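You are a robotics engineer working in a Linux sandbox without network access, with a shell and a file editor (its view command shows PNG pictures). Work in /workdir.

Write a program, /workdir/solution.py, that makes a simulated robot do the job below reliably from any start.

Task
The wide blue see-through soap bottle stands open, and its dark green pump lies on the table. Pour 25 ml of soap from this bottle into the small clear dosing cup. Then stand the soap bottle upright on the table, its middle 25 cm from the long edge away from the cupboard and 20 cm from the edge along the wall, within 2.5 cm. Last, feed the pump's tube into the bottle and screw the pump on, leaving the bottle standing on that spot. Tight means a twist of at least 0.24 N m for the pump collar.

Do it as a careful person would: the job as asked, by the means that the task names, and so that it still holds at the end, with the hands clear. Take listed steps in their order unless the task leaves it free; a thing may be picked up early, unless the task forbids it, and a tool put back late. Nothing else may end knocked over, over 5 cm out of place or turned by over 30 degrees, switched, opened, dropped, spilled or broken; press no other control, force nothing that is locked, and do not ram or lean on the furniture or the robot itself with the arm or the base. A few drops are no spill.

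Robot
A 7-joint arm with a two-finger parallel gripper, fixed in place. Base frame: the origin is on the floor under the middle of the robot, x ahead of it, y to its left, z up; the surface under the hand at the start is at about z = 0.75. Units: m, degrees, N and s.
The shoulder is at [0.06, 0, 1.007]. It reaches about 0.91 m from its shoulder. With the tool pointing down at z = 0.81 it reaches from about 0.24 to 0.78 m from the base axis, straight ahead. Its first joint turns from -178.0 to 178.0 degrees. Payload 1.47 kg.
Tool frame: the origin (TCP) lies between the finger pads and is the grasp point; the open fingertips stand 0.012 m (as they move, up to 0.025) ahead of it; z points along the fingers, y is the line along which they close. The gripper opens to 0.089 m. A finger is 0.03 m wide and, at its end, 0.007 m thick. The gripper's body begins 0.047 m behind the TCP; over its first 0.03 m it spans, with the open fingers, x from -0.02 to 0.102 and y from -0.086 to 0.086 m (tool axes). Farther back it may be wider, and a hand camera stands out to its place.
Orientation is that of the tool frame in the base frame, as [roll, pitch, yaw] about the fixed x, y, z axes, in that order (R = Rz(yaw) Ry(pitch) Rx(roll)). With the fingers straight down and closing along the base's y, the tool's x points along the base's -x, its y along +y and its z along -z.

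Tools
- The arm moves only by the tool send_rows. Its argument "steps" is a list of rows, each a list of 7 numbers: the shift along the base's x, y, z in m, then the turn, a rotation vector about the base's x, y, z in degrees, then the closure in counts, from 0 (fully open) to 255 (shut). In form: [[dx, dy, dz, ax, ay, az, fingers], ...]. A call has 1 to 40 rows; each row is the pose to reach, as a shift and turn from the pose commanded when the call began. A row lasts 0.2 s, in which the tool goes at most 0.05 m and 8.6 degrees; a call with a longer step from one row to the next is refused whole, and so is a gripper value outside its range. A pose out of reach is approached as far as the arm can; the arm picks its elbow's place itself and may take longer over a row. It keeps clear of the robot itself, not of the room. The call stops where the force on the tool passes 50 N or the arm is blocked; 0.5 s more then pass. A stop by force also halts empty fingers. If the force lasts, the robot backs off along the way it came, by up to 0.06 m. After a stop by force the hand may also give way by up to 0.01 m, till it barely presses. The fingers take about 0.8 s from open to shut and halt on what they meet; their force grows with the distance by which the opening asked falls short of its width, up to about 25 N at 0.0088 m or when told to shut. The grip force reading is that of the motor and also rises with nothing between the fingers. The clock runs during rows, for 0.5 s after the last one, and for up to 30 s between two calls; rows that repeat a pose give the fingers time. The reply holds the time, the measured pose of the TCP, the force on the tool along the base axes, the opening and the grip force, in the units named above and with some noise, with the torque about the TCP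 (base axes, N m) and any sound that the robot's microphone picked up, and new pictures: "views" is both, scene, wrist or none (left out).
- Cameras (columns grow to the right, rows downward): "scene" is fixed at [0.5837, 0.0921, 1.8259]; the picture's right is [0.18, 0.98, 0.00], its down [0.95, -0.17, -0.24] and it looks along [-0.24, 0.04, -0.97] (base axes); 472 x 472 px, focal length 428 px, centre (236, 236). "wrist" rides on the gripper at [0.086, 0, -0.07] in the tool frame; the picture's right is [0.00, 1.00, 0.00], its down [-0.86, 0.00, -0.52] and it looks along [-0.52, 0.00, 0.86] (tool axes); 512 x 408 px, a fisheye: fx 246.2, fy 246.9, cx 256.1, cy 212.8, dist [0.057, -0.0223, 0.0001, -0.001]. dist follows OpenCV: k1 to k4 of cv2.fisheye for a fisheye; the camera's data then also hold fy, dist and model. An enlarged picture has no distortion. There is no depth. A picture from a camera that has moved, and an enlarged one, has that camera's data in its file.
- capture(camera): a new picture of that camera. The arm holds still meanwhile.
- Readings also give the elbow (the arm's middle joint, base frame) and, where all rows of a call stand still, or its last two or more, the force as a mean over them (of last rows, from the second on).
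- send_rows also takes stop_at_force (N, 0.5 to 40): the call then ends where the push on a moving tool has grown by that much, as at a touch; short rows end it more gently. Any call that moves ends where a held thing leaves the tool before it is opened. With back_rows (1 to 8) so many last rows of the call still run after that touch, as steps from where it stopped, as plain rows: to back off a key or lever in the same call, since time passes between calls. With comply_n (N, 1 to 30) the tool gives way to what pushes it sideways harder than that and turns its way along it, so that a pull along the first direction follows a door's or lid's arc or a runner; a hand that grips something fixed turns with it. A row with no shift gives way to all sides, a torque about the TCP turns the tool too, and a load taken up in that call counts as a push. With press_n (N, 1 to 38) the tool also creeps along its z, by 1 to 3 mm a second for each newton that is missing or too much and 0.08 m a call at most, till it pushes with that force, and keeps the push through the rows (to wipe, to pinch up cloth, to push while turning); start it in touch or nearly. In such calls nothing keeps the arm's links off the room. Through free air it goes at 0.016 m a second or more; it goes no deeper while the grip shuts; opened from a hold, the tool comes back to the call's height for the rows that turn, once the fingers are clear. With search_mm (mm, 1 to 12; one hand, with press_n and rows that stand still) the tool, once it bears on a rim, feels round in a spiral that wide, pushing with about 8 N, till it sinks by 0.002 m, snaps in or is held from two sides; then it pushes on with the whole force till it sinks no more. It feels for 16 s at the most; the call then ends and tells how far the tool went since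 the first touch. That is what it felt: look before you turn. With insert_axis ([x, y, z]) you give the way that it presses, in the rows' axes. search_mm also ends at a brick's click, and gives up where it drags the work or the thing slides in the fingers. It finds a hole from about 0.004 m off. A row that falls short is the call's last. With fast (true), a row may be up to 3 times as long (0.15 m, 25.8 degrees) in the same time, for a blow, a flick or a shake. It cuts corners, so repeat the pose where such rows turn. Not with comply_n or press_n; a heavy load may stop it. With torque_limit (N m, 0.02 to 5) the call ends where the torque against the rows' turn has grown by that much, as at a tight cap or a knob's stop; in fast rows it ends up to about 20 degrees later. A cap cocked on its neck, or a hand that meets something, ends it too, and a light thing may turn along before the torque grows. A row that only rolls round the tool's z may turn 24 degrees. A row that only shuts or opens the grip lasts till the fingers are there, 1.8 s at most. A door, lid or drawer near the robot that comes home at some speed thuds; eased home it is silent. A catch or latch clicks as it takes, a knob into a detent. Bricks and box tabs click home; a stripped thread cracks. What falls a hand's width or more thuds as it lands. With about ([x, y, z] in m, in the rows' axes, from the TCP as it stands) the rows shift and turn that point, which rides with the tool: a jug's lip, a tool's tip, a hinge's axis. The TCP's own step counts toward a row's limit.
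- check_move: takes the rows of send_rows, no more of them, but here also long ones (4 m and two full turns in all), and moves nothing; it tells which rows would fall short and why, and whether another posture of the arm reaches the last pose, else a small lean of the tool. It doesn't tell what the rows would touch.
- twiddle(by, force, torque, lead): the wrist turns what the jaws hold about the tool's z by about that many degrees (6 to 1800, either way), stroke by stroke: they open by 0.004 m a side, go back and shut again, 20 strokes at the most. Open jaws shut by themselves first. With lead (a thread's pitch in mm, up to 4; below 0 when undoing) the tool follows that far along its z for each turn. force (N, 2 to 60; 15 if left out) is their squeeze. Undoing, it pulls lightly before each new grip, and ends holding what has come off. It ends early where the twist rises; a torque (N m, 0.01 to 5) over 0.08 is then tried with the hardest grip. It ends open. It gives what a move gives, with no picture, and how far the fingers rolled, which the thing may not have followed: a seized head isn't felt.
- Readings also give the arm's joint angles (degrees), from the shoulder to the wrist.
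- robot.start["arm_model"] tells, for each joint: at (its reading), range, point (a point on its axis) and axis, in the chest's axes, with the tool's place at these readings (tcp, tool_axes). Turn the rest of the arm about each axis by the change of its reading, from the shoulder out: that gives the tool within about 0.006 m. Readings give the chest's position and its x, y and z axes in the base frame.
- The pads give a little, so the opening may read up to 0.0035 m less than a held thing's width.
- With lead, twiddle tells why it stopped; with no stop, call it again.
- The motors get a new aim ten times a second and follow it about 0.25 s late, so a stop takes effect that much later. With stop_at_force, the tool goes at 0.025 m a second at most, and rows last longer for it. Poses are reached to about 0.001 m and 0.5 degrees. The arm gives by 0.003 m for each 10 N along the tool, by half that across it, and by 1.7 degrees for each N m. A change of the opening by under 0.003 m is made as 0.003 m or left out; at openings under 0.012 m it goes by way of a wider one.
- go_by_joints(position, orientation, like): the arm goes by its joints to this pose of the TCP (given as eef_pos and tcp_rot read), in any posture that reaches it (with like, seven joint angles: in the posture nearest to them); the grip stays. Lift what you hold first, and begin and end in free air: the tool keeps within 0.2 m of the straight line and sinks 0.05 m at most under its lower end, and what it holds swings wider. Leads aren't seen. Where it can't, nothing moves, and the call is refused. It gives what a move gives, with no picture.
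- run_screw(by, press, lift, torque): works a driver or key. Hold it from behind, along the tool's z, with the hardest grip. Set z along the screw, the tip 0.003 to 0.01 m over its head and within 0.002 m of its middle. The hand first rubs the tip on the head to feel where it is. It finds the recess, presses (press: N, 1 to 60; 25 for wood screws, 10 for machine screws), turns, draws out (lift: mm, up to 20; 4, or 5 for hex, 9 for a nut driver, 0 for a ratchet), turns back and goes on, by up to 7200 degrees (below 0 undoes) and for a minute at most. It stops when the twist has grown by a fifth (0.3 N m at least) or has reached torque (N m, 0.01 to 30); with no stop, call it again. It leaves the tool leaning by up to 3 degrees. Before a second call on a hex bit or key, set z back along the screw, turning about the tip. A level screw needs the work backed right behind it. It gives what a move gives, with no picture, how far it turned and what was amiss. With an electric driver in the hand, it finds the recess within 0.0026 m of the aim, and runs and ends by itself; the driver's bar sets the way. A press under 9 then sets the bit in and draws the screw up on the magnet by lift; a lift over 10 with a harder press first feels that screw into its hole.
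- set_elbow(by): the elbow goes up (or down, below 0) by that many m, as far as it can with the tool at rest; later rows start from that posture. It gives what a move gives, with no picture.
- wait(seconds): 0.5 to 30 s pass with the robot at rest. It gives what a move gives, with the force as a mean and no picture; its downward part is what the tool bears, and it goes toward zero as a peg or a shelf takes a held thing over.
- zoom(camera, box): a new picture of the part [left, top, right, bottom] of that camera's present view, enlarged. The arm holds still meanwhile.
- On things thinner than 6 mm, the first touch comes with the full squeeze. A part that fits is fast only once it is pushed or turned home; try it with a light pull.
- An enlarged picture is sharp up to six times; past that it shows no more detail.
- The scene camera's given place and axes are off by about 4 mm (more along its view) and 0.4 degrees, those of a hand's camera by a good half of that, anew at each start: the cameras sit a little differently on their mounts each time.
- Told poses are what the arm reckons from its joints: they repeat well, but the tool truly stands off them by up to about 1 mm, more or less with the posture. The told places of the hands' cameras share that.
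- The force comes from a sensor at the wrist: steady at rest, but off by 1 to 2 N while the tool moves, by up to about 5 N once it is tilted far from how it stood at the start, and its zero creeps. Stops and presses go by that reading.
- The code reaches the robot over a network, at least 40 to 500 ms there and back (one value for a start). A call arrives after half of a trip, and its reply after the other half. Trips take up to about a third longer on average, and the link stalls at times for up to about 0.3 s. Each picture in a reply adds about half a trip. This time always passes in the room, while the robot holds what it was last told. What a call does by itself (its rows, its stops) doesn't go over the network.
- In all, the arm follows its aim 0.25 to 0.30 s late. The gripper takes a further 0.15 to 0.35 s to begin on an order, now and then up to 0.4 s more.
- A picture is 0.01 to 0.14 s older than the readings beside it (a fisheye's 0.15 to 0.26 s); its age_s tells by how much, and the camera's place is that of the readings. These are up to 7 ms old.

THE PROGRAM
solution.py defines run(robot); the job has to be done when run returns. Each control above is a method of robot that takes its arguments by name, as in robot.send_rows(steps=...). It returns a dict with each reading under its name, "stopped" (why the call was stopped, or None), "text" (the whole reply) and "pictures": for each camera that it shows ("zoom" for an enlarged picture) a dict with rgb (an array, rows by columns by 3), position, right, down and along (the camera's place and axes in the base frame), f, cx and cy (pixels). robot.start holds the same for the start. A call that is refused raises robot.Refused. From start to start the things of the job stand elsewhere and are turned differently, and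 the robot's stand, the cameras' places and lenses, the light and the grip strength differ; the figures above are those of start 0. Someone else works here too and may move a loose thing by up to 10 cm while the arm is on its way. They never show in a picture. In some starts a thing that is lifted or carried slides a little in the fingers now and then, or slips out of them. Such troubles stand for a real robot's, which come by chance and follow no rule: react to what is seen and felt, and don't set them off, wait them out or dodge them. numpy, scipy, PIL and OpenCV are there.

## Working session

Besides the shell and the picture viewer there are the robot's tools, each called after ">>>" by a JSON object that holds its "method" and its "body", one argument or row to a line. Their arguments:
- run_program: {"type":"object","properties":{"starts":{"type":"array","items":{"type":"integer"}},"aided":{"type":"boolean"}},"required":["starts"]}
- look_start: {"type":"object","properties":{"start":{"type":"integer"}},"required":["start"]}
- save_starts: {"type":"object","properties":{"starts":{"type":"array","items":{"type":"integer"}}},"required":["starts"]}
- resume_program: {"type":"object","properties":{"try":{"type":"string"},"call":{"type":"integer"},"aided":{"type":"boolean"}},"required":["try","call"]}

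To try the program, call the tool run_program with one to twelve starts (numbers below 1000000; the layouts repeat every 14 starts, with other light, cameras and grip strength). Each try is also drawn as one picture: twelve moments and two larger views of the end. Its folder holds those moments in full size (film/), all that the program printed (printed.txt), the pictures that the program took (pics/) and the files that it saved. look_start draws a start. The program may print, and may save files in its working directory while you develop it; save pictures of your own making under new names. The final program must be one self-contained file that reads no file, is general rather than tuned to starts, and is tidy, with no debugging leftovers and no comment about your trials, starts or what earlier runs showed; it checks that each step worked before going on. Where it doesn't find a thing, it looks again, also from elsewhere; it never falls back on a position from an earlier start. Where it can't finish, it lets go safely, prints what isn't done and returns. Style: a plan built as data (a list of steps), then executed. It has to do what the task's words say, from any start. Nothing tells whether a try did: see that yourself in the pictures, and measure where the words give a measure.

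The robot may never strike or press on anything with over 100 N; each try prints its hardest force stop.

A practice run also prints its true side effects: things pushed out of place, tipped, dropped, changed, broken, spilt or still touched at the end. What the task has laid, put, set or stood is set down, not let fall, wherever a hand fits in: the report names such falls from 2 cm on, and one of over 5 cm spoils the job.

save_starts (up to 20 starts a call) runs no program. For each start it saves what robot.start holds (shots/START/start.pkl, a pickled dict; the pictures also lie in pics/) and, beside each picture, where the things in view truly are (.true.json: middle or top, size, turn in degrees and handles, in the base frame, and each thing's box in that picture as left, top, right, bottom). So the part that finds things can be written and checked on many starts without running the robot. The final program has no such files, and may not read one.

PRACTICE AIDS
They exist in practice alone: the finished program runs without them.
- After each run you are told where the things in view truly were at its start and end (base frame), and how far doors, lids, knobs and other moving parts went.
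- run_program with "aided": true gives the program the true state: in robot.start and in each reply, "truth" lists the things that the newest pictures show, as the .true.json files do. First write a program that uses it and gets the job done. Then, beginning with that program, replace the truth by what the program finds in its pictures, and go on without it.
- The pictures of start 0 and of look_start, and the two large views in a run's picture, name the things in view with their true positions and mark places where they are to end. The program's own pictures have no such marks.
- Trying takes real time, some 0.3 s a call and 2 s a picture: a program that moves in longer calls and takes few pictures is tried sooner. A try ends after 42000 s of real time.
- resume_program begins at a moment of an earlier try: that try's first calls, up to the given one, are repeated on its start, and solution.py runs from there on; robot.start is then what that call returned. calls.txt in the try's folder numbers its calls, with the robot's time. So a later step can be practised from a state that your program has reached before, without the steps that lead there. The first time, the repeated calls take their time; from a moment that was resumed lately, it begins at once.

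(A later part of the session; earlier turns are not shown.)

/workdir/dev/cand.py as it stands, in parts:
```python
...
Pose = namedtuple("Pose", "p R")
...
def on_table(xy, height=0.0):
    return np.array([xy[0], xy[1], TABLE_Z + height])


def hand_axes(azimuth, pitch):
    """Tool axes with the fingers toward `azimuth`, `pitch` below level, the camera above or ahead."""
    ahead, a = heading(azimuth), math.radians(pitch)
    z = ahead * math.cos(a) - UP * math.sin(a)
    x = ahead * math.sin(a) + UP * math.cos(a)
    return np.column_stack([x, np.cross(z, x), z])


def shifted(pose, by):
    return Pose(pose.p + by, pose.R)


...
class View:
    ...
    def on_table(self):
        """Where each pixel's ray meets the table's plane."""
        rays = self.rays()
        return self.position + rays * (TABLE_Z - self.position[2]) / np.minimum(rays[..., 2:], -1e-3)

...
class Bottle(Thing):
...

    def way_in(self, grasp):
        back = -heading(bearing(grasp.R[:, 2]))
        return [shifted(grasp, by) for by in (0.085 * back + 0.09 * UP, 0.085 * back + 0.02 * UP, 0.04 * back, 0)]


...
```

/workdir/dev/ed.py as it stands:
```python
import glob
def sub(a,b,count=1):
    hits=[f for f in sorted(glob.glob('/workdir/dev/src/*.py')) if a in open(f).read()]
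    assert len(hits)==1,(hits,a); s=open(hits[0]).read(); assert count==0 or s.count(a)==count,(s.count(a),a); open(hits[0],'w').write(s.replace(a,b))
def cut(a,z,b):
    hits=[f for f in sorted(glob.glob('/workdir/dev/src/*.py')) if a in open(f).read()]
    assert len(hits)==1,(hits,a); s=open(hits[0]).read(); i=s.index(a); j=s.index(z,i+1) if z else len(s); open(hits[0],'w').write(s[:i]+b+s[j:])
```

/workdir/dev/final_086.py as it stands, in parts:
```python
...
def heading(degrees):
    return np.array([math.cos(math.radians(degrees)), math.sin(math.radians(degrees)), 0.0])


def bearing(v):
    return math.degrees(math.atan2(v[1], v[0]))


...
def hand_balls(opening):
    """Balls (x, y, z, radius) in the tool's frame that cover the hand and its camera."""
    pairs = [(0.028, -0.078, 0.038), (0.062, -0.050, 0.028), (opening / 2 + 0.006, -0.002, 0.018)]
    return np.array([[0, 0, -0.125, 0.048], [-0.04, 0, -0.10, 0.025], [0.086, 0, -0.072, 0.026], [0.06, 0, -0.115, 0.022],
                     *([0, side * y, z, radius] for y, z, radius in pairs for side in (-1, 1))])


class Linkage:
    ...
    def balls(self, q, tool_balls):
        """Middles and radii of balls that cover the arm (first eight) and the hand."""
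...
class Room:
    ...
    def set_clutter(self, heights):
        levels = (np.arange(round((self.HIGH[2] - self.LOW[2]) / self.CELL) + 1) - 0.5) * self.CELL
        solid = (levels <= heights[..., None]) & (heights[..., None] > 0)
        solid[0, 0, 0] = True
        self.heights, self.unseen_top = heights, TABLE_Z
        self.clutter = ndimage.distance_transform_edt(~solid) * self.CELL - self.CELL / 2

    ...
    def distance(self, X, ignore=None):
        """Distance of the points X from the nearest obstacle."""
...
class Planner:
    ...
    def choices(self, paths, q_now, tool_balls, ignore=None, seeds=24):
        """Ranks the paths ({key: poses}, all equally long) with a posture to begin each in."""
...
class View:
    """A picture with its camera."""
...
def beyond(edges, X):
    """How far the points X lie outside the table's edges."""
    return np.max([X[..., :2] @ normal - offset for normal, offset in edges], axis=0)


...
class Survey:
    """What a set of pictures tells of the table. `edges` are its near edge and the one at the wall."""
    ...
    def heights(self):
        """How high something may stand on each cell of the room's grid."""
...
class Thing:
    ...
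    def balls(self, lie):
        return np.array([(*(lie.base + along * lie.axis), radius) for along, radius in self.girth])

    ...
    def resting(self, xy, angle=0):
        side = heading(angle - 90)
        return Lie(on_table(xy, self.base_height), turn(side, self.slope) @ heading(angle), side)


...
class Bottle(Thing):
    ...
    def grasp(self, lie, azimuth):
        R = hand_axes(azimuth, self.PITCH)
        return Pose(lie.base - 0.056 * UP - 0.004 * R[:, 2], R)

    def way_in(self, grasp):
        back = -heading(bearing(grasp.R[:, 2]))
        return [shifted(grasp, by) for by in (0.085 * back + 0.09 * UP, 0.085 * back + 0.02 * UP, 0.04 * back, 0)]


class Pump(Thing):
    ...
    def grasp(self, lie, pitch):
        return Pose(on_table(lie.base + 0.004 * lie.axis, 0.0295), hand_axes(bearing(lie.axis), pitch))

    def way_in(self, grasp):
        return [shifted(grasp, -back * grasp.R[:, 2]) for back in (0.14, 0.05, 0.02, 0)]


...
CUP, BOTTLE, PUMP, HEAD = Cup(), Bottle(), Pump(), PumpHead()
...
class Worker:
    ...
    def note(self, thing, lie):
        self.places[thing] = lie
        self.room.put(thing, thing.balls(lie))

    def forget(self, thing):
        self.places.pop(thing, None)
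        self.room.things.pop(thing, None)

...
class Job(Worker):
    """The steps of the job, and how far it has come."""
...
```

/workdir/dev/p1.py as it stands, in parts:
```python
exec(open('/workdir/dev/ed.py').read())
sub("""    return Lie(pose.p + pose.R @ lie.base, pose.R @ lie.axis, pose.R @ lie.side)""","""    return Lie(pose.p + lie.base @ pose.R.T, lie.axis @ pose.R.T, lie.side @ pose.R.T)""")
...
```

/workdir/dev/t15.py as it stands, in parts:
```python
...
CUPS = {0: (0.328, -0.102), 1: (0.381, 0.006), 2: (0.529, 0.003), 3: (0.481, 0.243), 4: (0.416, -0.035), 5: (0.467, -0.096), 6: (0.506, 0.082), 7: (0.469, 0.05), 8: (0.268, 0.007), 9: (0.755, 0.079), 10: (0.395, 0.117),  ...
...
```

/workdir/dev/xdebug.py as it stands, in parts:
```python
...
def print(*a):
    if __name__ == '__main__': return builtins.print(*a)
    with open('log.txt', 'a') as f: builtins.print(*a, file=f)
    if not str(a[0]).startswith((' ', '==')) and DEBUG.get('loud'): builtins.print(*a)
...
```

>>> {"method": "run_program", "body": {
  "starts": [153,154,155,156,157,158,159,160,161,162,163,164],
  "aided": false
}}

```text
start 153: the program ran to its end; ended at 656 s after 324 calls; force stops 0; side effects: none; picture: runs/086_start153/film.png
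truly, at the start (base frame, m): soap pump bottle middle [0.276, 0.19, 0.817], turned 125.0 degrees; dosing cup middle [0.519, 0.0, 0.774], turned 113.0 degrees; table top top [0.7, 0.025, 0.75], turned 0.0 degrees; white spray button middle [0.699, 0.367, 0.859], slid to -0.0 (shut 0.0, open 0.005); spray hood middle [0.699, 0.367, 0.856], turned -25.0 degrees; spray top middle [0.699, 0.367, 0.803], turned -25.0 degrees; pump collar middle [0.654, 0.289, 0.771], turned 0.0 degrees; blue spray button middle [0.761, 0.357, 0.874], slid to -0.0 (shut 0.0, open 0.005); soap pump middle [0.656, 0.201, 0.76], slid to -0.0 (shut 0.0, open 0.011); slim spray bottle middle [0.699, 0.367, 0.795], turned -25.0 degrees; spray top middle [0.761, 0.357, 0.811], turned 20.0 degrees
truly, at the end (base frame, m): soap pump bottle middle [0.48, 0.451, 0.817], turned 21.0 degrees; dosing cup middle [0.519, 0.0, 0.774], turned 113.0 degrees; table top top [0.7, 0.025, 0.75], turned 0.0 degrees; soap pump middle [0.484, 0.453, 0.913], slid to -0.0 (shut 0.0, open 0.011); pump swivel middle [0.48, 0.451, 0.893], turned to 0.0 degrees (shut 0.0, open 360.0); pump collar middle [0.48, 0.451, 0.825], turned 28.0 degrees; white spray button middle [0.699, 0.367, 0.859], slid to -0.0 (shut 0.0, open 0.005); spray hood middle [0.699, 0.367, 0.856], turned -25.0 degrees; spray top middle [0.699, 0.367, 0.803], turned -25.0 degrees; blue spray button middle [0.761, 0.357, 0.874], slid to -0.0 (shut 0.0, open 0.005); slim spray bottle middle [0.699, 0.367, 0.795], turned -25.0 degrees; spray top middle [0.761, 0.357, 0.811], turned 20.0 degrees; tall spray bottle middle [0.761, 0.357, 0.803], turned 20.0 degrees
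truly, parts that move: white spray button slides from 0 (shut) to 5 (open) mm: -0 at the start, -0 to -0 on the way, -0 at the end; blue spray button slides from 0 (shut) to 5 (open) mm: -0 at the start, -0 to -0 on the way, -0 at the end; soap pump slides from 0 (shut) to 11 (open) mm: -0 at the start, -0 to -0 on the way, -0 at the end; kitchen scale tare button slides from 0 (shut) to 2 (open) mm: -0 at the start, -0 to -0 on the way, -0 at the end; pump swivel turns from 0 (shut) to 360 (open) degrees: -0 at the start, -0 to -0 on the way, 0 at the end
Done, with 25.0 ml in the cup.

start 154: the program ran to its end; ended at 622 s after 356 calls; force stops 0; side effects: none; picture: runs/086_start154/film.png
truly, at the start (base frame, m): soap pump bottle middle [0.389, 0.142, 0.817], turned 77.0 degrees; dosing cup middle [0.328, -0.102, 0.774], turned 143.0 degrees; table top top [0.7, 0.025, 0.75], turned 0.0 degrees; jar lid middle [0.59, -0.15, 0.779], turned 0.0 degrees; soap pump middle [0.656, 0.201, 0.76], slid to -0.0 (shut 0.0, open 0.011); pump collar middle [0.654, 0.289, 0.771], turned 0.0 degrees; travel jar middle [0.59, -0.15, 0.766], turned 0.0 degrees
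truly, at the end (base frame, m): soap pump bottle middle [0.481, 0.45, 0.817], turned -52.0 degrees; dosing cup middle [0.328, -0.102, 0.774], turned 143.0 degrees; table top top [0.7, 0.025, 0.75], turned 0.0 degrees; soap pump middle [0.485, 0.449, 0.913], slid to -0.0 (shut 0.0, open 0.011); pump swivel middle [0.481, 0.45, 0.893], turned to 0.0 degrees (shut 0.0, open 360.0); pump collar middle [0.481, 0.45, 0.825], turned -15.0 degrees; blue spray button middle [0.617, 0.486, 0.874], slid to -0.0 (shut 0.0, open 0.005); white spray button middle [0.556, 0.496, 0.859], slid to -0.0 (shut 0.0, open 0.005); spray hood middle [0.556, 0.496, 0.856], turned -25.0 degrees; spray top middle [0.617, 0.486, 0.811], turned 20.0 degrees; spray top middle [0.556, 0.496, 0.803], turned -25.0 degrees; tall spray bottle middle [0.617, 0.486, 0.803], turned 20.0 degrees; slim spray bottle middle [0.556, 0.496, 0.795], turned -25.0 degrees
truly, parts that move: soap pump slides from 0 (shut) to 11 (open) mm: -0 at the start, -0 to -0 on the way, -0 at the end; white spray button slides from 0 (shut) to 5 (open) mm: -0 at the start, -0 to -0 on the way, -0 at the end; blue spray button slides from 0 (shut) to 5 (open) mm: -0 at the start, -0 to -0 on the way, -0 at the end; kitchen scale tare button slides from 0 (shut) to 2 (open) mm: -0 at the start, -0 to -0 on the way, -0 at the end; pump swivel turns from 0 (shut) to 360 (open) degrees: -0 at the start, -0 to -0 on the way, 0 at the end
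Done, with 25.0 ml in the cup.

start 155: the program ran to its end; ended at 638 s after 381 calls; force stops 0; side effects: none; picture: runs/086_start155/film.png
truly, at the start (base frame, m): soap pump bottle middle [0.567, -0.013, 0.817], turned 37.0 degrees; dosing cup middle [0.381, 0.006, 0.774], turned 122.0 degrees; table top top [0.7, -0.075, 0.75], turned 0.0 degrees; soap pump middle [0.656, 0.101, 0.76], slid to -0.0 (shut 0.0, open 0.011); jar lid middle [0.59, -0.25, 0.779], turned 0.0 degrees; pump collar middle [0.654, 0.189, 0.771], turned 0.0 degrees; travel jar middle [0.59, -0.25, 0.766], turned 0.0 degrees; white spray button middle [0.699, 0.25, 0.859], slid to -0.0 (shut 0.0, open 0.005); spray hood middle [0.699, 0.25, 0.856], turned -25.0 degrees; spray top middle [0.699, 0.25, 0.803], turned -25.0 degrees
truly, at the end (base frame, m): soap pump bottle middle [0.484, 0.349, 0.817], turned -46.0 degrees; dosing cup middle [0.381, 0.006, 0.774], turned 122.0 degrees; table top top [0.7, -0.075, 0.75], turned 0.0 degrees; soap pump middle [0.488, 0.35, 0.913], slid to -0.0 (shut 0.0, open 0.011); pump swivel middle [0.484, 0.349, 0.893], turned to -0.0 degrees (shut 0.0, open 360.0); pump collar middle [0.484, 0.349, 0.825], turned 13.0 degrees; white spray button middle [0.699, 0.25, 0.859], slid to -0.0 (shut 0.0, open 0.005); spray hood middle [0.699, 0.25, 0.856], turned -25.0 degrees; spray top middle [0.699, 0.25, 0.803], turned -25.0 degrees; blue spray button middle [0.761, 0.24, 0.874], slid to -0.0 (shut 0.0, open 0.005); slim spray bottle middle [0.699, 0.25, 0.795], turned -25.0 degrees; spray top middle [0.761, 0.24, 0.811], turned 20.0 degrees; tall spray bottle middle [0.761, 0.24, 0.803], turned 20.0 degrees
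truly, parts that move: soap pump slides from 0 (shut) to 11 (open) mm: -0 at the start, -0 to -0 on the way, -0 at the end; white spray button slides from 0 (shut) to 5 (open) mm: -0 at the start, -0 to -0 on the way, -0 at the end; pump swivel turns from 0 (shut) to 360 (open) degrees: -0 at the start, -0 to -0 on the way, -0 at the end; blue spray button slides from 0 (shut) to 5 (open) mm: -0 at the start, -0 to -0 on the way, -0 at the end
Done, with 26.1 ml in the cup.

start 156: the program ran to its end; ended at 616 s after 358 calls; force stops 0; side effects: none; picture: runs/086_start156/film.png
truly, at the start (base frame, m): soap pump bottle middle [0.521, 0.189, 0.817], turned -136.0 degrees; dosing cup middle [0.529, 0.003, 0.774], turned 134.0 degrees; table top top [0.75, 0.025, 0.75], turned 0.0 degrees; white spray button middle [0.623, 0.496, 0.859], slid to -0.0 (shut 0.0, open 0.005); spray hood middle [0.623, 0.496, 0.856], turned -25.0 degrees
truly, at the end (base frame, m): soap pump bottle middle [0.531, 0.442, 0.817], turned 88.0 degrees; table top top [0.75, 0.025, 0.75], turned 0.0 degrees; soap pump middle [0.535, 0.443, 0.913], slid to -0.0 (shut 0.0, open 0.011); pump swivel middle [0.531, 0.442, 0.893], turned to -0.0 degrees (shut 0.0, open 360.0); pump collar middle [0.531, 0.442, 0.825], turned 11.0 degrees; white spray button middle [0.623, 0.496, 0.859], slid to -0.0 (shut 0.0, open 0.005); blue spray button middle [0.685, 0.486, 0.874], slid to -0.0 (shut 0.0, open 0.005); spray hood middle [0.623, 0.496, 0.856], turned -25.0 degrees; spray top middle [0.623, 0.496, 0.803], turned -25.0 degrees; spray top middle [0.685, 0.486, 0.811], turned 20.0 degrees; slim spray bottle middle [0.623, 0.496, 0.795], turned -25.0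 degrees; tall spray bottle middle [0.685, 0.486, 0.803], turned 20.0 degrees
truly, parts that move: white spray button slides from 0 (shut) to 5 (open) mm: -0 at the start, -0 to -0 on the way, -0 at the end; blue spray button slides from 0 (shut) to 5 (open) mm: -0 at the start, -0 to -0 on the way, -0 at the end; soap pump slides from 0 (shut) to 11 (open) mm: -0 at the start, -0 to -0 on the way, -0 at the end; pump swivel turns from 0 (shut) to 360 (open) degrees: -0 at the start, -0 to -0 on the way, -0 at the end
Done, with 25.6 ml in the cup.

start 157: the program ran to its end; ended at 289 s after 200 calls; force stops 0; side effects: none; picture: runs/086_start157/film.png
truly, at the start (base frame, m): soap pump bottle middle [0.397, 0.227, 0.817], turned -99.0 degrees; dosing cup middle [0.481, 0.243, 0.774], turned -113.0 degrees; table top top [0.75, -0.025, 0.75], turned 0.0 degrees
truly, at the end (base frame, m): soap pump bottle middle [0.528, 0.4, 0.817], turned -46.0 degrees; dosing cup middle [0.479, 0.151, 0.774], turned -110.0 degrees; table top top [0.75, -0.025, 0.75], turned 0.0 degrees; pump collar middle [0.498, 0.382, 0.77], turned 40.0 degrees; pump swivel middle [0.545, 0.335, 0.763], turned to 0.0 degrees (shut 0.0, open 360.0); soap pump middle [0.562, 0.322, 0.764], slid to -0.0 (shut 0.0, open 0.011); white spray button middle [0.854, 0.446, 0.859], slid to -0.0 (shut 0.0, open 0.005); spray hood middle [0.854, 0.446, 0.856], turned -25.0 degrees; spray top middle [0.854, 0.446, 0.803], turned -25.0 degrees; slim spray bottle middle [0.854, 0.446, 0.795], turned -25.0 degrees
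truly, parts that move: white spray button slides from 0 (shut) to 5 (open) mm: -0 at the start, -0 to -0 on the way, -0 at the end; blue spray button slides from 0 (shut) to 5 (open) mm: -0 at the start, -0 to -0 on the way, -0 at the end; soap pump slides from 0 (shut) to 11 (open) mm: -0 at the start, -0 to -0 on the way, -0 at the end; pump swivel turns from 0 (shut) to 360 (open) degrees: -0 at the start, -0 to -0 on the way, 0 at the end
pour the dose into the cup: the dosing cup is not where it was
feed the tube into the bottle: a move did not arrive: the held thing left the tool; the commanded pose is now the measured one
the pump slipped out of the fingers
pick up the pump: the arm finds no free way there
pick up the pump: the arm finds no free way there
pick up the pump: the arm finds no free way there
pick up the pump: the arm finds no free way there
pick up the pump: the arm finds no free way there
pick up the pump: the arm finds no free way there
pick up the pump: the arm finds no free way there
Could not pick up the pump. Not done: feeding the tube in; screwing the pump on tight

start 158: the program ran to its end; ended at 549 s after 311 calls; force stops 0; side effects: none; picture: runs/086_start158/film.png
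truly, at the start (base frame, m): soap pump bottle middle [0.541, 0.112, 0.817], turned -10.0 degrees; dosing cup middle [0.416, -0.035, 0.774], turned -1.0 degrees; table top top [0.7, -0.075, 0.75], turned 0.0 degrees
truly, at the end (base frame, m): soap pump bottle middle [0.483, 0.357, 0.817], turned -101.0 degrees; dosing cup middle [0.416, -0.035, 0.774], turned -1.0 degrees; soap pump middle [0.487, 0.359, 0.913], slid to -0.0 (shut 0.0, open 0.011); pump swivel middle [0.483, 0.357, 0.893], turned to 0.0 degrees (shut 0.0, open 360.0); pump collar middle [0.483, 0.357, 0.825], turned 26.0 degrees; white spray button middle [0.699, 0.281, 0.859], slid to -0.0 (shut 0.0, open 0.005); spray hood middle [0.699, 0.281, 0.856], turned -25.0 degrees; spray top middle [0.699, 0.281, 0.803], turned -25.0 degrees; slim spray bottle middle [0.699, 0.281, 0.795], turned -25.0 degrees
truly, parts that move: soap pump slides from 0 (shut) to 11 (open) mm: -0 at the start, -0 to -0 on the way, -0 at the end; pump swivel turns from 0 (shut) to 360 (open) degrees: -0 at the start, -0 to -0 on the way, 0 at the end; white spray button slides from 0 (shut) to 5 (open) mm: -0 at the start, -0 to -0 on the way, -0 at the end; blue spray button slides from 0 (shut) to 5 (open) mm: -0 at the start, -0 to -0 on the way, -0 at the end
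Done, with 24.6 ml in the cup.

start 159: the program ran to its end; ended at 618 s after 345 calls; force stops 0; side effects: none; picture: runs/086_start159/film.png
truly, at the start (base frame, m): soap pump bottle middle [0.665, 0.468, 0.817], turned -41.0 degrees; dosing cup middle [0.467, -0.096, 0.774], turned 68.0 degrees; table top top [0.7, -0.025, 0.75], turned 0.0 degrees; jar lid middle [0.59, -0.2, 0.779], turned 0.0 degrees; travel jar middle [0.59, -0.2, 0.766], turned 0.0 degrees; bottle cap middle [0.6, -0.33, 0.831], turned -85.0 degrees
truly, at the end (base frame, m): soap pump bottle middle [0.483, 0.399, 0.817], turned -99.0 degrees; table top top [0.7, -0.025, 0.75], turned 0.0 degrees; soap pump middle [0.486, 0.402, 0.913], slid to -0.0 (shut 0.0, open 0.011); pump swivel middle [0.483, 0.399, 0.893], turned to -0.0 degrees (shut 0.0, open 360.0); pump collar middle [0.483, 0.399, 0.825], turned 45.0 degrees; white spray button middle [0.835, 0.446, 0.859], slid to -0.0 (shut 0.0, open 0.005); spray hood middle [0.835, 0.446, 0.856], turned -25.0 degrees; spray top middle [0.835, 0.446, 0.803], turned -25.0 degrees; slim spray bottle middle [0.835, 0.446, 0.795], turned -25.0 degrees; tall spray bottle middle [0.896, 0.436, 0.803], turned 20.0 degrees
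truly, parts that move: soap pump slides from 0 (shut) to 11 (open) mm: -0 at the start, -0 to -0 on the way, -0 at the end; pump swivel turns from 0 (shut) to 360 (open) degrees: -0 at the start, -0 to -0 on the way, -0 at the end; white spray button slides from 0 (shut) to 5 (open) mm: -0 at the start, -0 to -0 on the way, -0 at the end; blue spray button slides from 0 (shut) to 5 (open) mm: -0 at the start, -0 to -0 on the way, -0 at the end; kitchen scale tare button slides from 0 (shut) to 2 (open) mm: -0 at the start, -0 to -0 on the way, -0 at the end
Done, with 25.7 ml in the cup.

start 160: the program ran to its end; ended at 595 s after 343 calls; force stops 0; side effects: none; picture: runs/086_start160/film.png
truly, at the start (base frame, m): soap pump bottle middle [0.41, 0.057, 0.817], turned 158.0 degrees; dosing cup middle [0.506, 0.082, 0.774], turned 87.0 degrees; table top top [0.75, -0.025, 0.75], turned 0.0 degrees; jar lid middle [0.64, -0.2, 0.779], turned 0.0 degrees; travel jar middle [0.64, -0.2, 0.766], turned 0.0 degrees
truly, at the end (base frame, m): soap pump bottle middle [0.53, 0.402, 0.817], turned 83.0 degrees; table top top [0.75, -0.025, 0.75], turned 0.0 degrees; soap pump middle [0.534, 0.404, 0.913], slid to -0.0 (shut 0.0, open 0.011); pump swivel middle [0.53, 0.402, 0.893], turned to -0.0 degrees (shut 0.0, open 360.0); pump collar middle [0.53, 0.402, 0.825], turned 31.0 degrees; blue spray button middle [0.811, 0.267, 0.874], slid to -0.0 (shut 0.0, open 0.005)
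truly, parts that move: white spray button slides from 0 (shut) to 5 (open) mm: -0 at the start, -0 to -0 on the way, -0 at the end; blue spray button slides from 0 (shut) to 5 (open) mm: -0 at the start, -0 to -0 on the way, -0 at the end; soap pump slides from 0 (shut) to 11 (open) mm: -0 at the start, -0 to -0 on the way, -0 at the end; pump swivel turns from 0 (shut) to 360 (open) degrees: -0 at the start, -0 to -0 on the way, -0 at the end
Done, with 25.1 ml in the cup.

start 161: the program ran to its end; ended at 747 s after 386 calls; force stops 1, the hardest at 50 N; side effects: none; picture: runs/086_start161/film.png
truly, at the start (base frame, m): soap pump bottle middle [0.615, 0.453, 0.817], turned 126.0 degrees; dosing cup middle [0.469, 0.05, 0.774], turned -58.0 degrees; table top top [0.7, 0.025, 0.75], turned 0.0 degrees
truly, at the end (base frame, m): soap pump bottle middle [0.482, 0.449, 0.817], turned 58.0 degrees; dosing cup middle [0.469, 0.05, 0.774], turned -58.0 degrees; soap pump middle [0.486, 0.45, 0.913], slid to -0.0 (shut 0.0, open 0.011); pump swivel middle [0.482, 0.449, 0.893], turned to -0.0 degrees (shut 0.0, open 360.0); pump collar middle [0.482, 0.449, 0.825], turned 13.0 degrees; white spray button middle [0.699, 0.582, 0.859], slid to -0.0 (shut 0.0, open 0.005); spray hood middle [0.699, 0.582, 0.856], turned -25.0 degrees; spray top middle [0.699, 0.582, 0.803], turned -25.0 degrees; blue spray button middle [0.761, 0.572, 0.874], slid to -0.0 (shut 0.0, open 0.005); spray top middle [0.761, 0.572, 0.811], turned 20.0 degrees; slim spray bottle middle [0.699, 0.582, 0.795], turned -25.0 degrees; tall spray bottle middle [0.761, 0.572, 0.803], turned 20.0 degrees
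truly, parts that move: white spray button slides from 0 (shut) to 5 (open) mm: -0 at the start, -0 to -0 on the way, -0 at the end; blue spray button slides from 0 (shut) to 5 (open) mm: -0 at the start, -0 to -0 on the way, -0 at the end; soap pump slides from 0 (shut) to 11 (open) mm: -0 at the start, -0 to -0 on the way, -0 at the end; pump swivel turns from 0 (shut) to 360 (open) degrees: -0 at the start, -0 to -0 on the way, -0 at the end
Done, with 24.3 ml in the cup.

start 162: the program ran to its end; ended at 697 s after 406 calls; force stops 0; side effects: none; picture: runs/086_start162/film.png
truly, at the start (base frame, m): soap pump bottle middle [0.31, 0.141, 0.817], turned -148.0 degrees; dosing cup middle [0.268, 0.007, 0.774], turned -152.0 degrees; table top top [0.7, -0.025, 0.75], turned 0.0 degrees; jar lid middle [0.59, -0.2, 0.779], turned 0.0 degrees; travel jar middle [0.59, -0.2, 0.766], turned 0.0 degrees; bottle cap middle [0.6, -0.33, 0.831], turned -85.0 degrees; medium travel bottle middle [0.6, -0.33, 0.793], turned -85.0 degrees
truly, at the end (base frame, m): soap pump bottle middle [0.482, 0.401, 0.817], turned 147.0 degrees; table top top [0.7, -0.025, 0.75], turned 0.0 degrees; soap pump middle [0.486, 0.402, 0.913], slid to -0.0 (shut 0.0, open 0.011); pump swivel middle [0.482, 0.401, 0.893], turned to -0.0 degrees (shut 0.0, open 360.0); pump collar middle [0.482, 0.401, 0.825], turned 11.0 degrees; white spray button middle [0.699, 0.482, 0.859], slid to -0.0 (shut 0.0, open 0.005); spray hood middle [0.699, 0.482, 0.856], turned -25.0 degrees; spray top middle [0.699, 0.482, 0.803], turned -25.0 degrees; blue spray button middle [0.761, 0.472, 0.874], slid to -0.0 (shut 0.0, open 0.005); spray top middle [0.761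, 0.472, 0.811], turned 20.0 degrees; slim spray bottle middle [0.699, 0.482, 0.795], turned -25.0 degrees; tall spray bottle middle [0.761, 0.472, 0.803], turned 20.0 degrees
truly, parts that move: soap pump slides from 0 (shut) to 11 (open) mm: -0 at the start, -0 to -0 on the way, -0 at the end; pump swivel turns from 0 (shut) to 360 (open) degrees: -0 at the start, -0 to -0 on the way, -0 at the end; white spray button slides from 0 (shut) to 5 (open) mm: -0 at the start, -0 to -0 on the way, -0 at the end; blue spray button slides from 0 (shut) to 5 (open) mm: -0 at the start, -0 to -0 on the way, -0 at the end
pour the dose into the cup: a move did not arrive: the held thing left the tool; the commanded pose is now the measured one
the soap bottle slipped out of the fingers
pick up the pump: a move did not arrive: stopped in row 7: the held thing left the tool; the commanded pose is now the measured one
the pump slipped out of the fingers
Done, with 26.5 ml in the cup.

start 163: the program ran to its end; ended at 600 s after 343 calls; force stops 0; side effects: none; picture: runs/086_start163/film.png
truly, at the start (base frame, m): soap pump bottle middle [0.577, 0.412, 0.817], turned 158.0 degrees; dosing cup middle [0.755, 0.079, 0.774], turned -37.0 degrees; table top top [0.7, 0.025, 0.75], turned 0.0 degrees
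truly, at the end (base frame, m): soap pump bottle middle [0.482, 0.452, 0.817], turned 145.0 degrees; dosing cup middle [0.755, 0.079, 0.774], turned -37.0 degrees; table top top [0.7, 0.025, 0.75], turned 0.0 degrees; soap pump middle [0.485, 0.454, 0.913], slid to -0.0 (shut 0.0, open 0.011); pump swivel middle [0.482, 0.452, 0.893], turned to -0.0 degrees (shut 0.0, open 360.0); pump collar middle [0.482, 0.452, 0.825], turned 39.0 degrees; white spray button middle [0.78, 0.496, 0.859], slid to -0.0 (shut 0.0, open 0.005); spray hood middle [0.78, 0.496, 0.856], turned -25.0 degrees; spray top middle [0.78, 0.496, 0.803], turned -25.0 degrees; slim spray bottle middle [0.78, 0.496, 0.795], turned -25.0 degrees; blue spray button middle [0.841, 0.486, 0.874], slid to -0.0 (shut 0.0, open 0.005); spray top middle [0.841, 0.486, 0.811], turned 20.0 degrees; tall spray bottle middle [0.841, 0.486, 0.803], turned 20.0 degrees
truly, parts that move: white spray button slides from 0 (shut) to 5 (open) mm: -0 at the start, -0 to -0 on the way, -0 at the end; blue spray button slides from 0 (shut) to 5 (open) mm: -0 at the start, -0 to -0 on the way, -0 at the end; soap pump slides from 0 (shut) to 11 (open) mm: -0 at the start, -0 to -0 on the way, -0 at the end; pump swivel turns from 0 (shut) to 360 (open) degrees: -0 at the start, -0 to -0 on the way, -0 at the end
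Done, with 24.4 ml in the cup.

start 164: the program ran to its end; ended at 649 s after 351 calls; force stops 0; side effects: none; picture: runs/086_start164/film.png
truly, at the start (base frame, m): soap pump bottle middle [0.319, 0.225, 0.817], turned 84.0 degrees; dosing cup middle [0.395, 0.117, 0.774], turned -160.0 degrees; table top top [0.7, -0.025, 0.75], turned 0.0 degrees
truly, at the end (base frame, m): soap pump bottle middle [0.482, 0.401, 0.817], turned 35.0 degrees; dosing cup middle [0.395, 0.117, 0.774], turned -160.0 degrees; table top top [0.7, -0.025, 0.75], turned 0.0 degrees; soap pump middle [0.485, 0.403, 0.913], slid to -0.0 (shut 0.0, open 0.011); pump swivel middle [0.482, 0.401, 0.893], turned to -0.0 degrees (shut 0.0, open 360.0); pump collar middle [0.482, 0.401, 0.825], turned 38.0 degrees; white spray button middle [0.782, 0.446, 0.859], slid to -0.0 (shut 0.0, open 0.005); spray hood middle [0.782, 0.446, 0.856], turned -25.0 degrees; spray top middle [0.782, 0.446, 0.803], turned -25.0 degrees; slim spray bottle middle [0.782, 0.446, 0.795], turned -25.0 degrees
truly, parts that move: soap pump slides from 0 (shut) to 11 (open) mm: -0 at the start, -0 to -0 on the way, -0 at the end; pump swivel turns from 0 (shut) to 360 (open) degrees: -0 at the start, -0 to -0 on the way, -0 at the end; white spray button slides from 0 (shut) to 5 (open) mm: -0 at the start, -0 to -0 on the way, -0 at the end; blue spray button slides from 0 (shut) to 5 (open) mm: -0 at the start, -0 to -0 on the way, -0 at the end
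Done, with 24.9 ml in the cup.
```

```bash
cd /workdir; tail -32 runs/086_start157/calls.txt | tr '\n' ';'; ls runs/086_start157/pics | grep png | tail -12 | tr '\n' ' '
```

```text
168 244.1 s zoom;169 246.6 s send_rows;170 247.8 s send_rows;171 247.9 s zoom;172 250.7 s send_rows;173 252.9 s send_rows;174 253.0 s zoom;175 258.1 s go_by_joints;176 259.8 s wait;177 261.6 s send_rows;178 263.6 s go_by_joints;179 263.7 s capture;180 263.9 s capture;181 266.3 s go_by_joints;182 266.3 s capture;183 266.5 s capture;184 269.1 s go_by_joints;185 269.2 s zoom;186 271.9 s send_rows;187 273.5 s wait;188 274.3 s send_rows;189 276.0 s wait;190 276.8 s send_rows;191 278.5 s wait;192 279.3 s send_rows;193 281.0 s wait;194 281.8 s send_rows;195 283.4 s wait;196 284.3 s send_rows;197 285.9 s wait;198 286.8 s send_rows;199 288.4 s wait;181_zoom.png 189_zoom.png 193_zoom.png 196_zoom.png 198_zoom.png 202_zoom.png 205_zoom.png 211_wrist.png 212_scene.png 214_wrist.png 215_scene.png 217_zoom.png 
```

View /workdir/runs/086_start157/film.png

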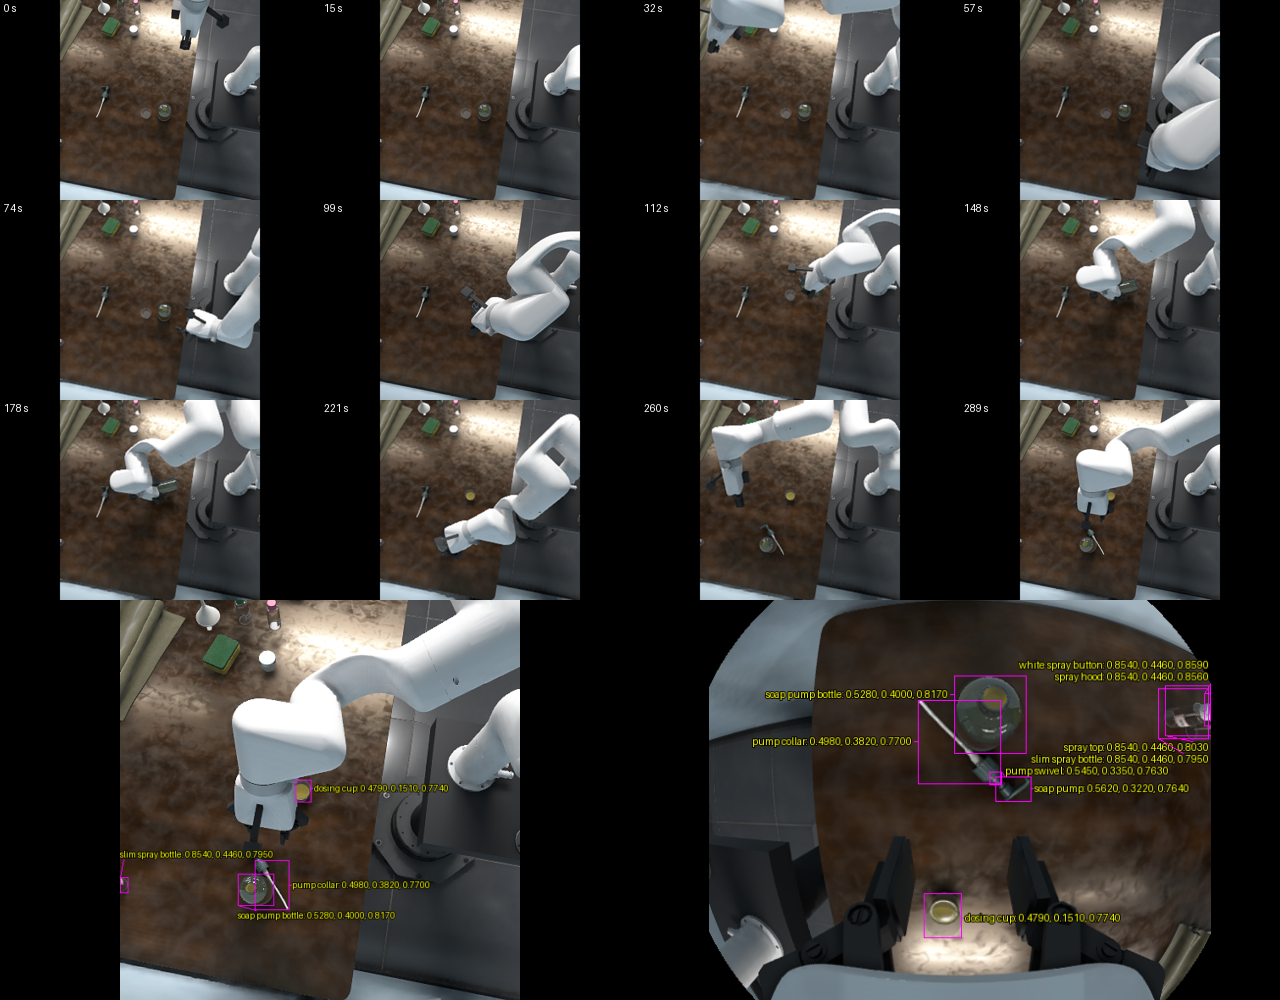

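```bash
cd /workdir; ls runs/*/state_*.pkl | sed 's/runs\///' | awk -F/ '{print $1}' | uniq -c | awk '{printf "%s(%s) ", $2, $1}'; echo; cat dev/src/d2_survey.py; ls shots | tr '\n' ' '; ls shots/0 shots/0/pics
```

```text
015_start2(1) 061_start103(1) 061_start105(1) 061_start109(1) 061_start33(1) 061_start34(1) 061_start37(1) 061_start39(1) 061_start43(1) 071_start103(1) 071_start105(1) 071_start33(1) 071_start48(1) 


# ---------------------------------------------------------------- the table and what stands on it

def beyond(edges, X):
    """How far the points X lie outside the table's edges."""
    return np.max([X[..., :2] @ normal - offset for normal, offset in edges], axis=0)


def oddness(view, hand_full):
    """How unlike the table's wood each pixel is: about 0 for wood, 1 for grey, NaN if it tells nothing."""
    red, green, blue = np.moveaxis(np.log(cv2.GaussianBlur(view.rgb, (0, 0), 1.0) + 4), -1, 0)
    tint = np.dstack([red - green, red - blue])
    if view.bend is not None:
        x, y, z = np.moveaxis(view.rays() @ view.axes.T, -1, 0)
        fingers = (y > 0.12 * z) & (np.abs(x) > 0.28 * z) & (np.abs(x) < 1.9 * y + 0.3 * z)
        tint[fingers | (y > (0.0 if hand_full else 0.5) * z) | (z < 0.55)] = np.nan
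    on_top = view.sample(tint, view.pixels(Room.grid(0.02)[10:36, 25:58])).reshape(-1, 2)
    less_green, less_blue = np.moveaxis(np.nanpercentile(on_top, 60, axis=0) - tint, -1, 0)
    pale = (less_green / 0.2 + less_blue / 0.42) / 2
    return np.maximum(pale, np.abs(less_blue - 2.0 * less_green) / 0.22).astype(np.float32)


class Survey:
    """What a set of pictures tells of the table. `edges` are its near edge and the one at the wall."""

    def __init__(self, views, edges=None, hand_full=False):
        self.views = [(view, oddness(view, hand_full)) for view in views]
        self.edges = edges or [self.edge([-1, 0], [(0.5, y) for y in np.arange(-0.1, 0.45, 0.01)]),
                               self.edge([0, 1], [(x, 0.2) for x in np.arange(0.33, 0.8, 0.01)])]
        for view, odd in self.views:
            odd[beyond(self.edges, view.on_table()) > -0.008] = np.nan

    def readings(self, X):
        """Oddness at the points X, one row for each picture."""
        return np.array([view.sample(odd, view.pixels(X)) for view, odd in self.views])

    def edge(self, outward, starts):
        """The edge that is met going outward from these places, as outward normal and offset."""
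        outward, steps = np.array(outward, float), np.arange(0.0, 0.7, 0.002)
        lines = np.array(starts)[:, None] + steps[:, None] * outward
        odd = np.ma.median(np.ma.masked_invalid(self.readings(np.insert(lines, 2, TABLE_Z, axis=-1))), axis=0).filled(1.2)
        last = np.argmax(np.cumsum(np.clip(0.7 - odd, -0.25, 0.5), axis=1), axis=1)
        points = lines[np.arange(len(lines)), last] + 0.001 * outward
        normals = np.array([turn(UP, a)[:2, :2] @ outward for a in np.arange(-25, 25, 0.25)])
        offsets = normals @ points.T
        misses = np.abs(offsets - np.median(offsets, axis=1, keepdims=True))
        best = np.minimum(misses, 0.008).mean(axis=1).argmin()
        if np.mean(misses[best] < 0.008) < 0.5:
            raise Trouble("an edge of the table does not show")
        return normals[best], np.median(offsets[best])

    def heights(self):
        """How high something may stand on each cell of the room's grid."""
        grid, votes = Room.grid(Room.CELL), []
        for level in (np.arange(15) + 0.5) * Room.CELL:
            odd = self.readings(grid + level * UP)
            seen_through = np.nansum(np.clip((0.6 - odd) / 0.3, 0, 1), axis=0)
            votes.append(np.where(np.isfinite(odd).any(axis=0), np.maximum(1 - seen_through, -0.5), 0.001))
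        heights = np.argmax(np.cumsum([0 * votes[0], *votes], axis=0), axis=0) * Room.CELL
        return np.where(beyond(self.edges, grid) < -0.035, heights, 0.0)

    def candidates(self, thing, near=None):
        """The ways in which the thing most likely rests on the table, best first."""
        cell = 0.005
        grid, layers = Room.grid(cell), {}
        for height in set(thing.marks[:, 2]):
            odd = np.clip(self.readings(grid + height * UP), 0, 1)
            layers[height] = (np.nansum(odd, axis=0) + 0.1) / (np.isfinite(odd).sum(axis=0) + 0.3)
        scores = []
        for angle in thing.headings:
            shifts = np.rint(thing.marks[:, :2] @ turn(UP, -angle)[:2, :2] / cell).astype(int)
            scores.append(sum(weight * np.roll(layers[height], -shift, (0, 1))
                              for shift, (*_, height, weight) in zip(shifts, thing.marks)))
        score, which = np.max(scores, axis=0), np.argmax(scores, axis=0)
        allowed = beyond(self.edges, grid) < -0.01
        if near is not None:
            allowed &= np.linalg.norm(grid[..., :2] - near[:2], axis=-1) < 0.16
        peaks = map(tuple, np.argwhere(allowed & (score == ndimage.maximum_filter(score, 11))))
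        return [thing.resting(grid[peak], thing.headings[which[peak]]) for peak in sorted(peaks, key=lambda peak: -score[peak])[:4]]
0 1 10 11 111 12 120 123 124 13 2 3 4 5 6 7 8 9 shots/0:
pics
start.pkl

shots/0/pics:
000_scene.json
000_scene.png
000_scene.true.json
000_wrist.json
000_wrist.png
000_wrist.true.json
```

```bash
cd /workdir; cat > dev/t16.py <<'E'
"""Offline: how often a dropped pump can be picked up, in rooms surveyed in real tries."""
import sys, pickle, glob, json, importlib.util, numpy as np
from PIL import Image
from multiprocessing import Pool
from collections import Counter
from t15 import CUPS
TOP = {0: (.7, .025), 1: (.7, -.075), 2: (.75, .025), 3: (.75, -.025), 4: (.7, -.075), 5: (.7, -.025), 6: (.75, -.025), 7: (.7, .025), 8: (.7, -.025), 9: (.7, .025), 10: (.7, -.025), 11: (.7, -.025), 12: (.7, -.025), 13: (.7, .025)}
BOT = {0: (.389, .142), 13: (.276, .19), 1: (0.567, -0.013), 2: (0.521, 0.189), 3: (0.397, 0.227), 4: (0.541, 0.112), 5: (0.665, 0.468), 6: (0.41, 0.057), 7: (0.615, 0.453), 8: (0.31, 0.141), 9: (0.577, 0.412), 10: (0.319, 0.225), 11: (0.471, 0.085), 12: (0.393, 0.07)}
def load(file):
    spec = importlib.util.spec_from_file_location('s', file); s = importlib.util.module_from_spec(spec); spec.loader.exec_module(s); return s
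def world(s, k):
    run = [r for r in sorted(glob.glob('/workdir/runs/08[56]_start*')) if int(r.split('start')[1]) % 14 == k][-1]; views = []
    for f in [f for f in sorted(glob.glob(run + '/pics/*.json')) if 'zoom' not in f and 'true' not in f and '/000_' not in f][:11]:
        d = json.load(open(f)); d['rgb'] = np.array(Image.open(f[:-4] + 'png').convert('RGB')); views.append(s.View(d))
    class R:
        class Refused(Exception): pass
        start = pickle.load(open('/workdir/shots/0/start.pkl', 'rb')); log = []
        def go_by_joints(self, position, like, orientation):
            self.log.append(np.array(like)); return dict(stopped=None, eef_pos=position, tcp_rot=orientation, grip_width=0.05, **{'joint angles': like})
    j = s.Job(R()); j.survey = s.Survey(views); j.edges = j.survey.edges; j.room.wall = j.edges[1]; j.room.set_clutter(j.survey.heights())
    j.spot = np.add(TOP[k], (-0.22, 0.425))
    j.note(s.CUP, s.CUP.resting(CUPS[k])); j.note(s.BOTTLE, s.BOTTLE.resting(BOT[k])); j.note(s.BOTTLE, s.BOTTLE.resting(j.spot))
    home = s.PUMP.resting(np.add(TOP[k], (-0.047, 0.197)), 90); j.note(s.PUMP, home); j.forget(s.PUMP)
    return j, home
def drops(s, j, home, k, n):
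    rnd = np.random.default_rng(k)
    while n:
        c = home.base[:2] + rnd.uniform(0, 0.9) * (j.spot - home.base[:2]) + rnd.normal(0, 0.06, 2); a = rnd.uniform(-180, 180)
        lie = s.PUMP.resting(c - 0.03 * s.heading(a)[:2], a); b = s.PUMP.balls(lie); b[:, 2] = 0.80
        if (j.room.distance(b[:, :3]) > [0.008, 0.008, 0, 0, 0, 0]).all() and s.beyond(j.edges, lie.base) < -0.03: n -= 1; yield lie
def one(a):
    file, k = a; s = load(file); j, home = world(s, k); out = []
    def can(lie):
        return bool(j.arm.planner.choices({p: s.PUMP.way_in(s.PUMP.grasp(lie, p)) for p in s.PUMP.grasps}, j.arm.q, s.hand_balls(0.05), s.PUMP))
    for lie in drops(s, j, home, k, 25):
        r = 'ok'
        if not can(lie):
            things = dict(j.room.things); j.room.things.pop(s.BOTTLE); r = 'bottle'
            if not can(lie):
                j.room.things = {}; c = j.room.clutter; j.room.clutter = None; r = 'other' if can(lie) else 'reach/wall'; j.room.clutter = c
            j.room.things = things
        out.append((k, r, lie.base[:2].round(2), round(s.bearing(lie.axis))))
    return out
if __name__ == '__main__':
    rows = sum(Pool(2).map(one, [(sys.argv[1], k) for k in range(14)], 1), [])
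    print(Counter(r[1] for r in rows)); print(Counter((r[0], r[1]) for r in rows if r[1] != 'ok'))
    print([r for r in rows if r[1] == 'reach/wall'][:12])
E
cd dev; time timeout 570 python3 t16.py /workdir/dev/final_086.py
```

```text
Counter({'ok': 302, 'bottle': 34, 'other': 10, 'reach/wall': 4})
Counter({(4, 'bottle'): 5, (5, 'bottle'): 5, (3, 'bottle'): 4, (9, 'bottle'): 4, (1, 'bottle'): 3, (11, 'bottle'): 3, (13, 'bottle'): 3, (0, 'other'): 2, (0, 'bottle'): 2, (11, 'other'): 2, (13, 'other'): 2, (1, 'other'): 1, (2, 'reach/wall'): 1, (2, 'bottle'): 1, (3, 'other'): 1, (3, 'reach/wall'): 1, (4, 'other'): 1, (6, 'bottle'): 1, (7, 'bottle'): 1, (9, 'reach/wall'): 1, (10, 'bottle'): 1, (10, 'other'): 1, (12, 'bottle'): 1, (13, 'reach/wall'): 1})
[(2, 'reach/wall', array([0.75, 0.21]), -65), (3, 'reach/wall', array([0.78, 0.23]), -67), (9, 'reach/wall', array([0.81, 0.24]), 102), (13, 'reach/wall', array([0.73, 0.41]), -87)]
real	0m16.528s
user	0m30.620s
sys	0m0.646s
```

```bash
cd /workdir; python3 - <<'E'
exec(open('/workdir/dev/ed.py').read())
sub('''    def way_in(self, grasp):
        return [shifted(grasp, -back * grasp.R[:, 2]) for back in (0.14, 0.05, 0.02, 0)]
''', '''    def tube_grasps(self, lie):
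        """Ways to take it by its tube, from either end."""
        return [Pose(on_table(lie.base + along * lie.axis, 0.032), hand_axes(bearing(lie.axis) + about, pitch))
                for along in (0.06, 0.09, 0.12) for about in (0, 180) for pitch in (40, 65, 90, 115)]

    def way_in(self, grasp):
        return [shifted(grasp, -back * grasp.R[:, 2]) for back in (0.14, 0.05, 0.02, 0)]
''')
E
cat dev/src/[a-f]*_*.py > dev/cand.py; cat > dev/t17.py <<'E'
from t16 import *
def one(a):
    file, k = a; s = load(file); j, home = world(s, k); out = []
    def can(lie):
        return bool(j.arm.planner.choices({p: s.PUMP.way_in(s.PUMP.grasp(lie, p)) for p in s.PUMP.grasps}, j.arm.q, s.hand_balls(0.05), s.PUMP))
    for lie in drops(s, j, home, k, 80):
        r = 'ok'
        if not can(lie):
            c = j.arm.planner.choices({i: s.PUMP.way_in(g) for i, g in enumerate(s.PUMP.tube_grasps(lie))}, j.arm.q, s.hand_balls(0.024), s.PUMP)
            r = 'tube' if c else 'blocked'
            if not c:
                things = dict(j.room.things); j.room.things.pop(s.BOTTLE); r = 'bottle' if can(lie) else r; j.room.things = things
        d = j.places[s.BOTTLE].base - lie.base
        out.append((k, r, round(1000 * d[:2] @ lie.axis[:2]), round(1000 * d @ lie.side)))
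    return out
if __name__ == '__main__':
    rows = sum(Pool(2).map(one, [(sys.argv[1], k) for k in range(14)], 1), [])
    print(Counter(r[1] for r in rows)); print([r for r in rows if r[1] in ('bottle', 'blocked')])
E
cd dev; time timeout 570 python3 t17.py /workdir/dev/cand.py
```

```text
Counter({'ok': 955, 'tube': 127, 'bottle': 20, 'blocked': 18})
[(0, 'blocked', 89, 65), (0, 'bottle', 5, -108), (0, 'bottle', 15, -55), (0, 'blocked', 78, 55), (0, 'blocked', -30, -57), (0, 'bottle', 38, -75), (0, 'bottle', 21, -52), (0, 'blocked', 72, -50), (2, 'bottle', -72, 84), (2, 'blocked', 163, 24), (2, 'blocked', -108, -83), (2, 'blocked', -181, 200), (2, 'blocked', -88, -38), (2, 'blocked', -259, 181), (3, 'blocked', -252, 168), (3, 'bottle', 113, -55), (4, 'bottle', 75, -49), (4, 'bottle', 23, -51), (4, 'bottle', -149, 2), (4, 'blocked', 20, -210), (5, 'bottle', 54, -51), (5, 'bottle', 79, 40), (6, 'bottle', 22, -49), (6, 'blocked', -245, 13), (6, 'blocked', 383, -39), (6, 'bottle', 66, -36), (6, 'bottle', 40, -40), (6, 'blocked', -282, 168), (7, 'bottle', -28, -53), (7, 'blocked', 133, -117), (9, 'blocked', 271, -278), (9, 'bottle', 43, -63), (9, 'bottle', 73, 52), (9, 'bottle', 37, -45), (10, 'bottle', 118, -44), (11, 'bottle', 60, -40), (11, 'blocked', 81, -187), (13, 'blocked', -210, 92)]
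real	0m47.177s
user	1m30.622s
sys	0m0.552s
```

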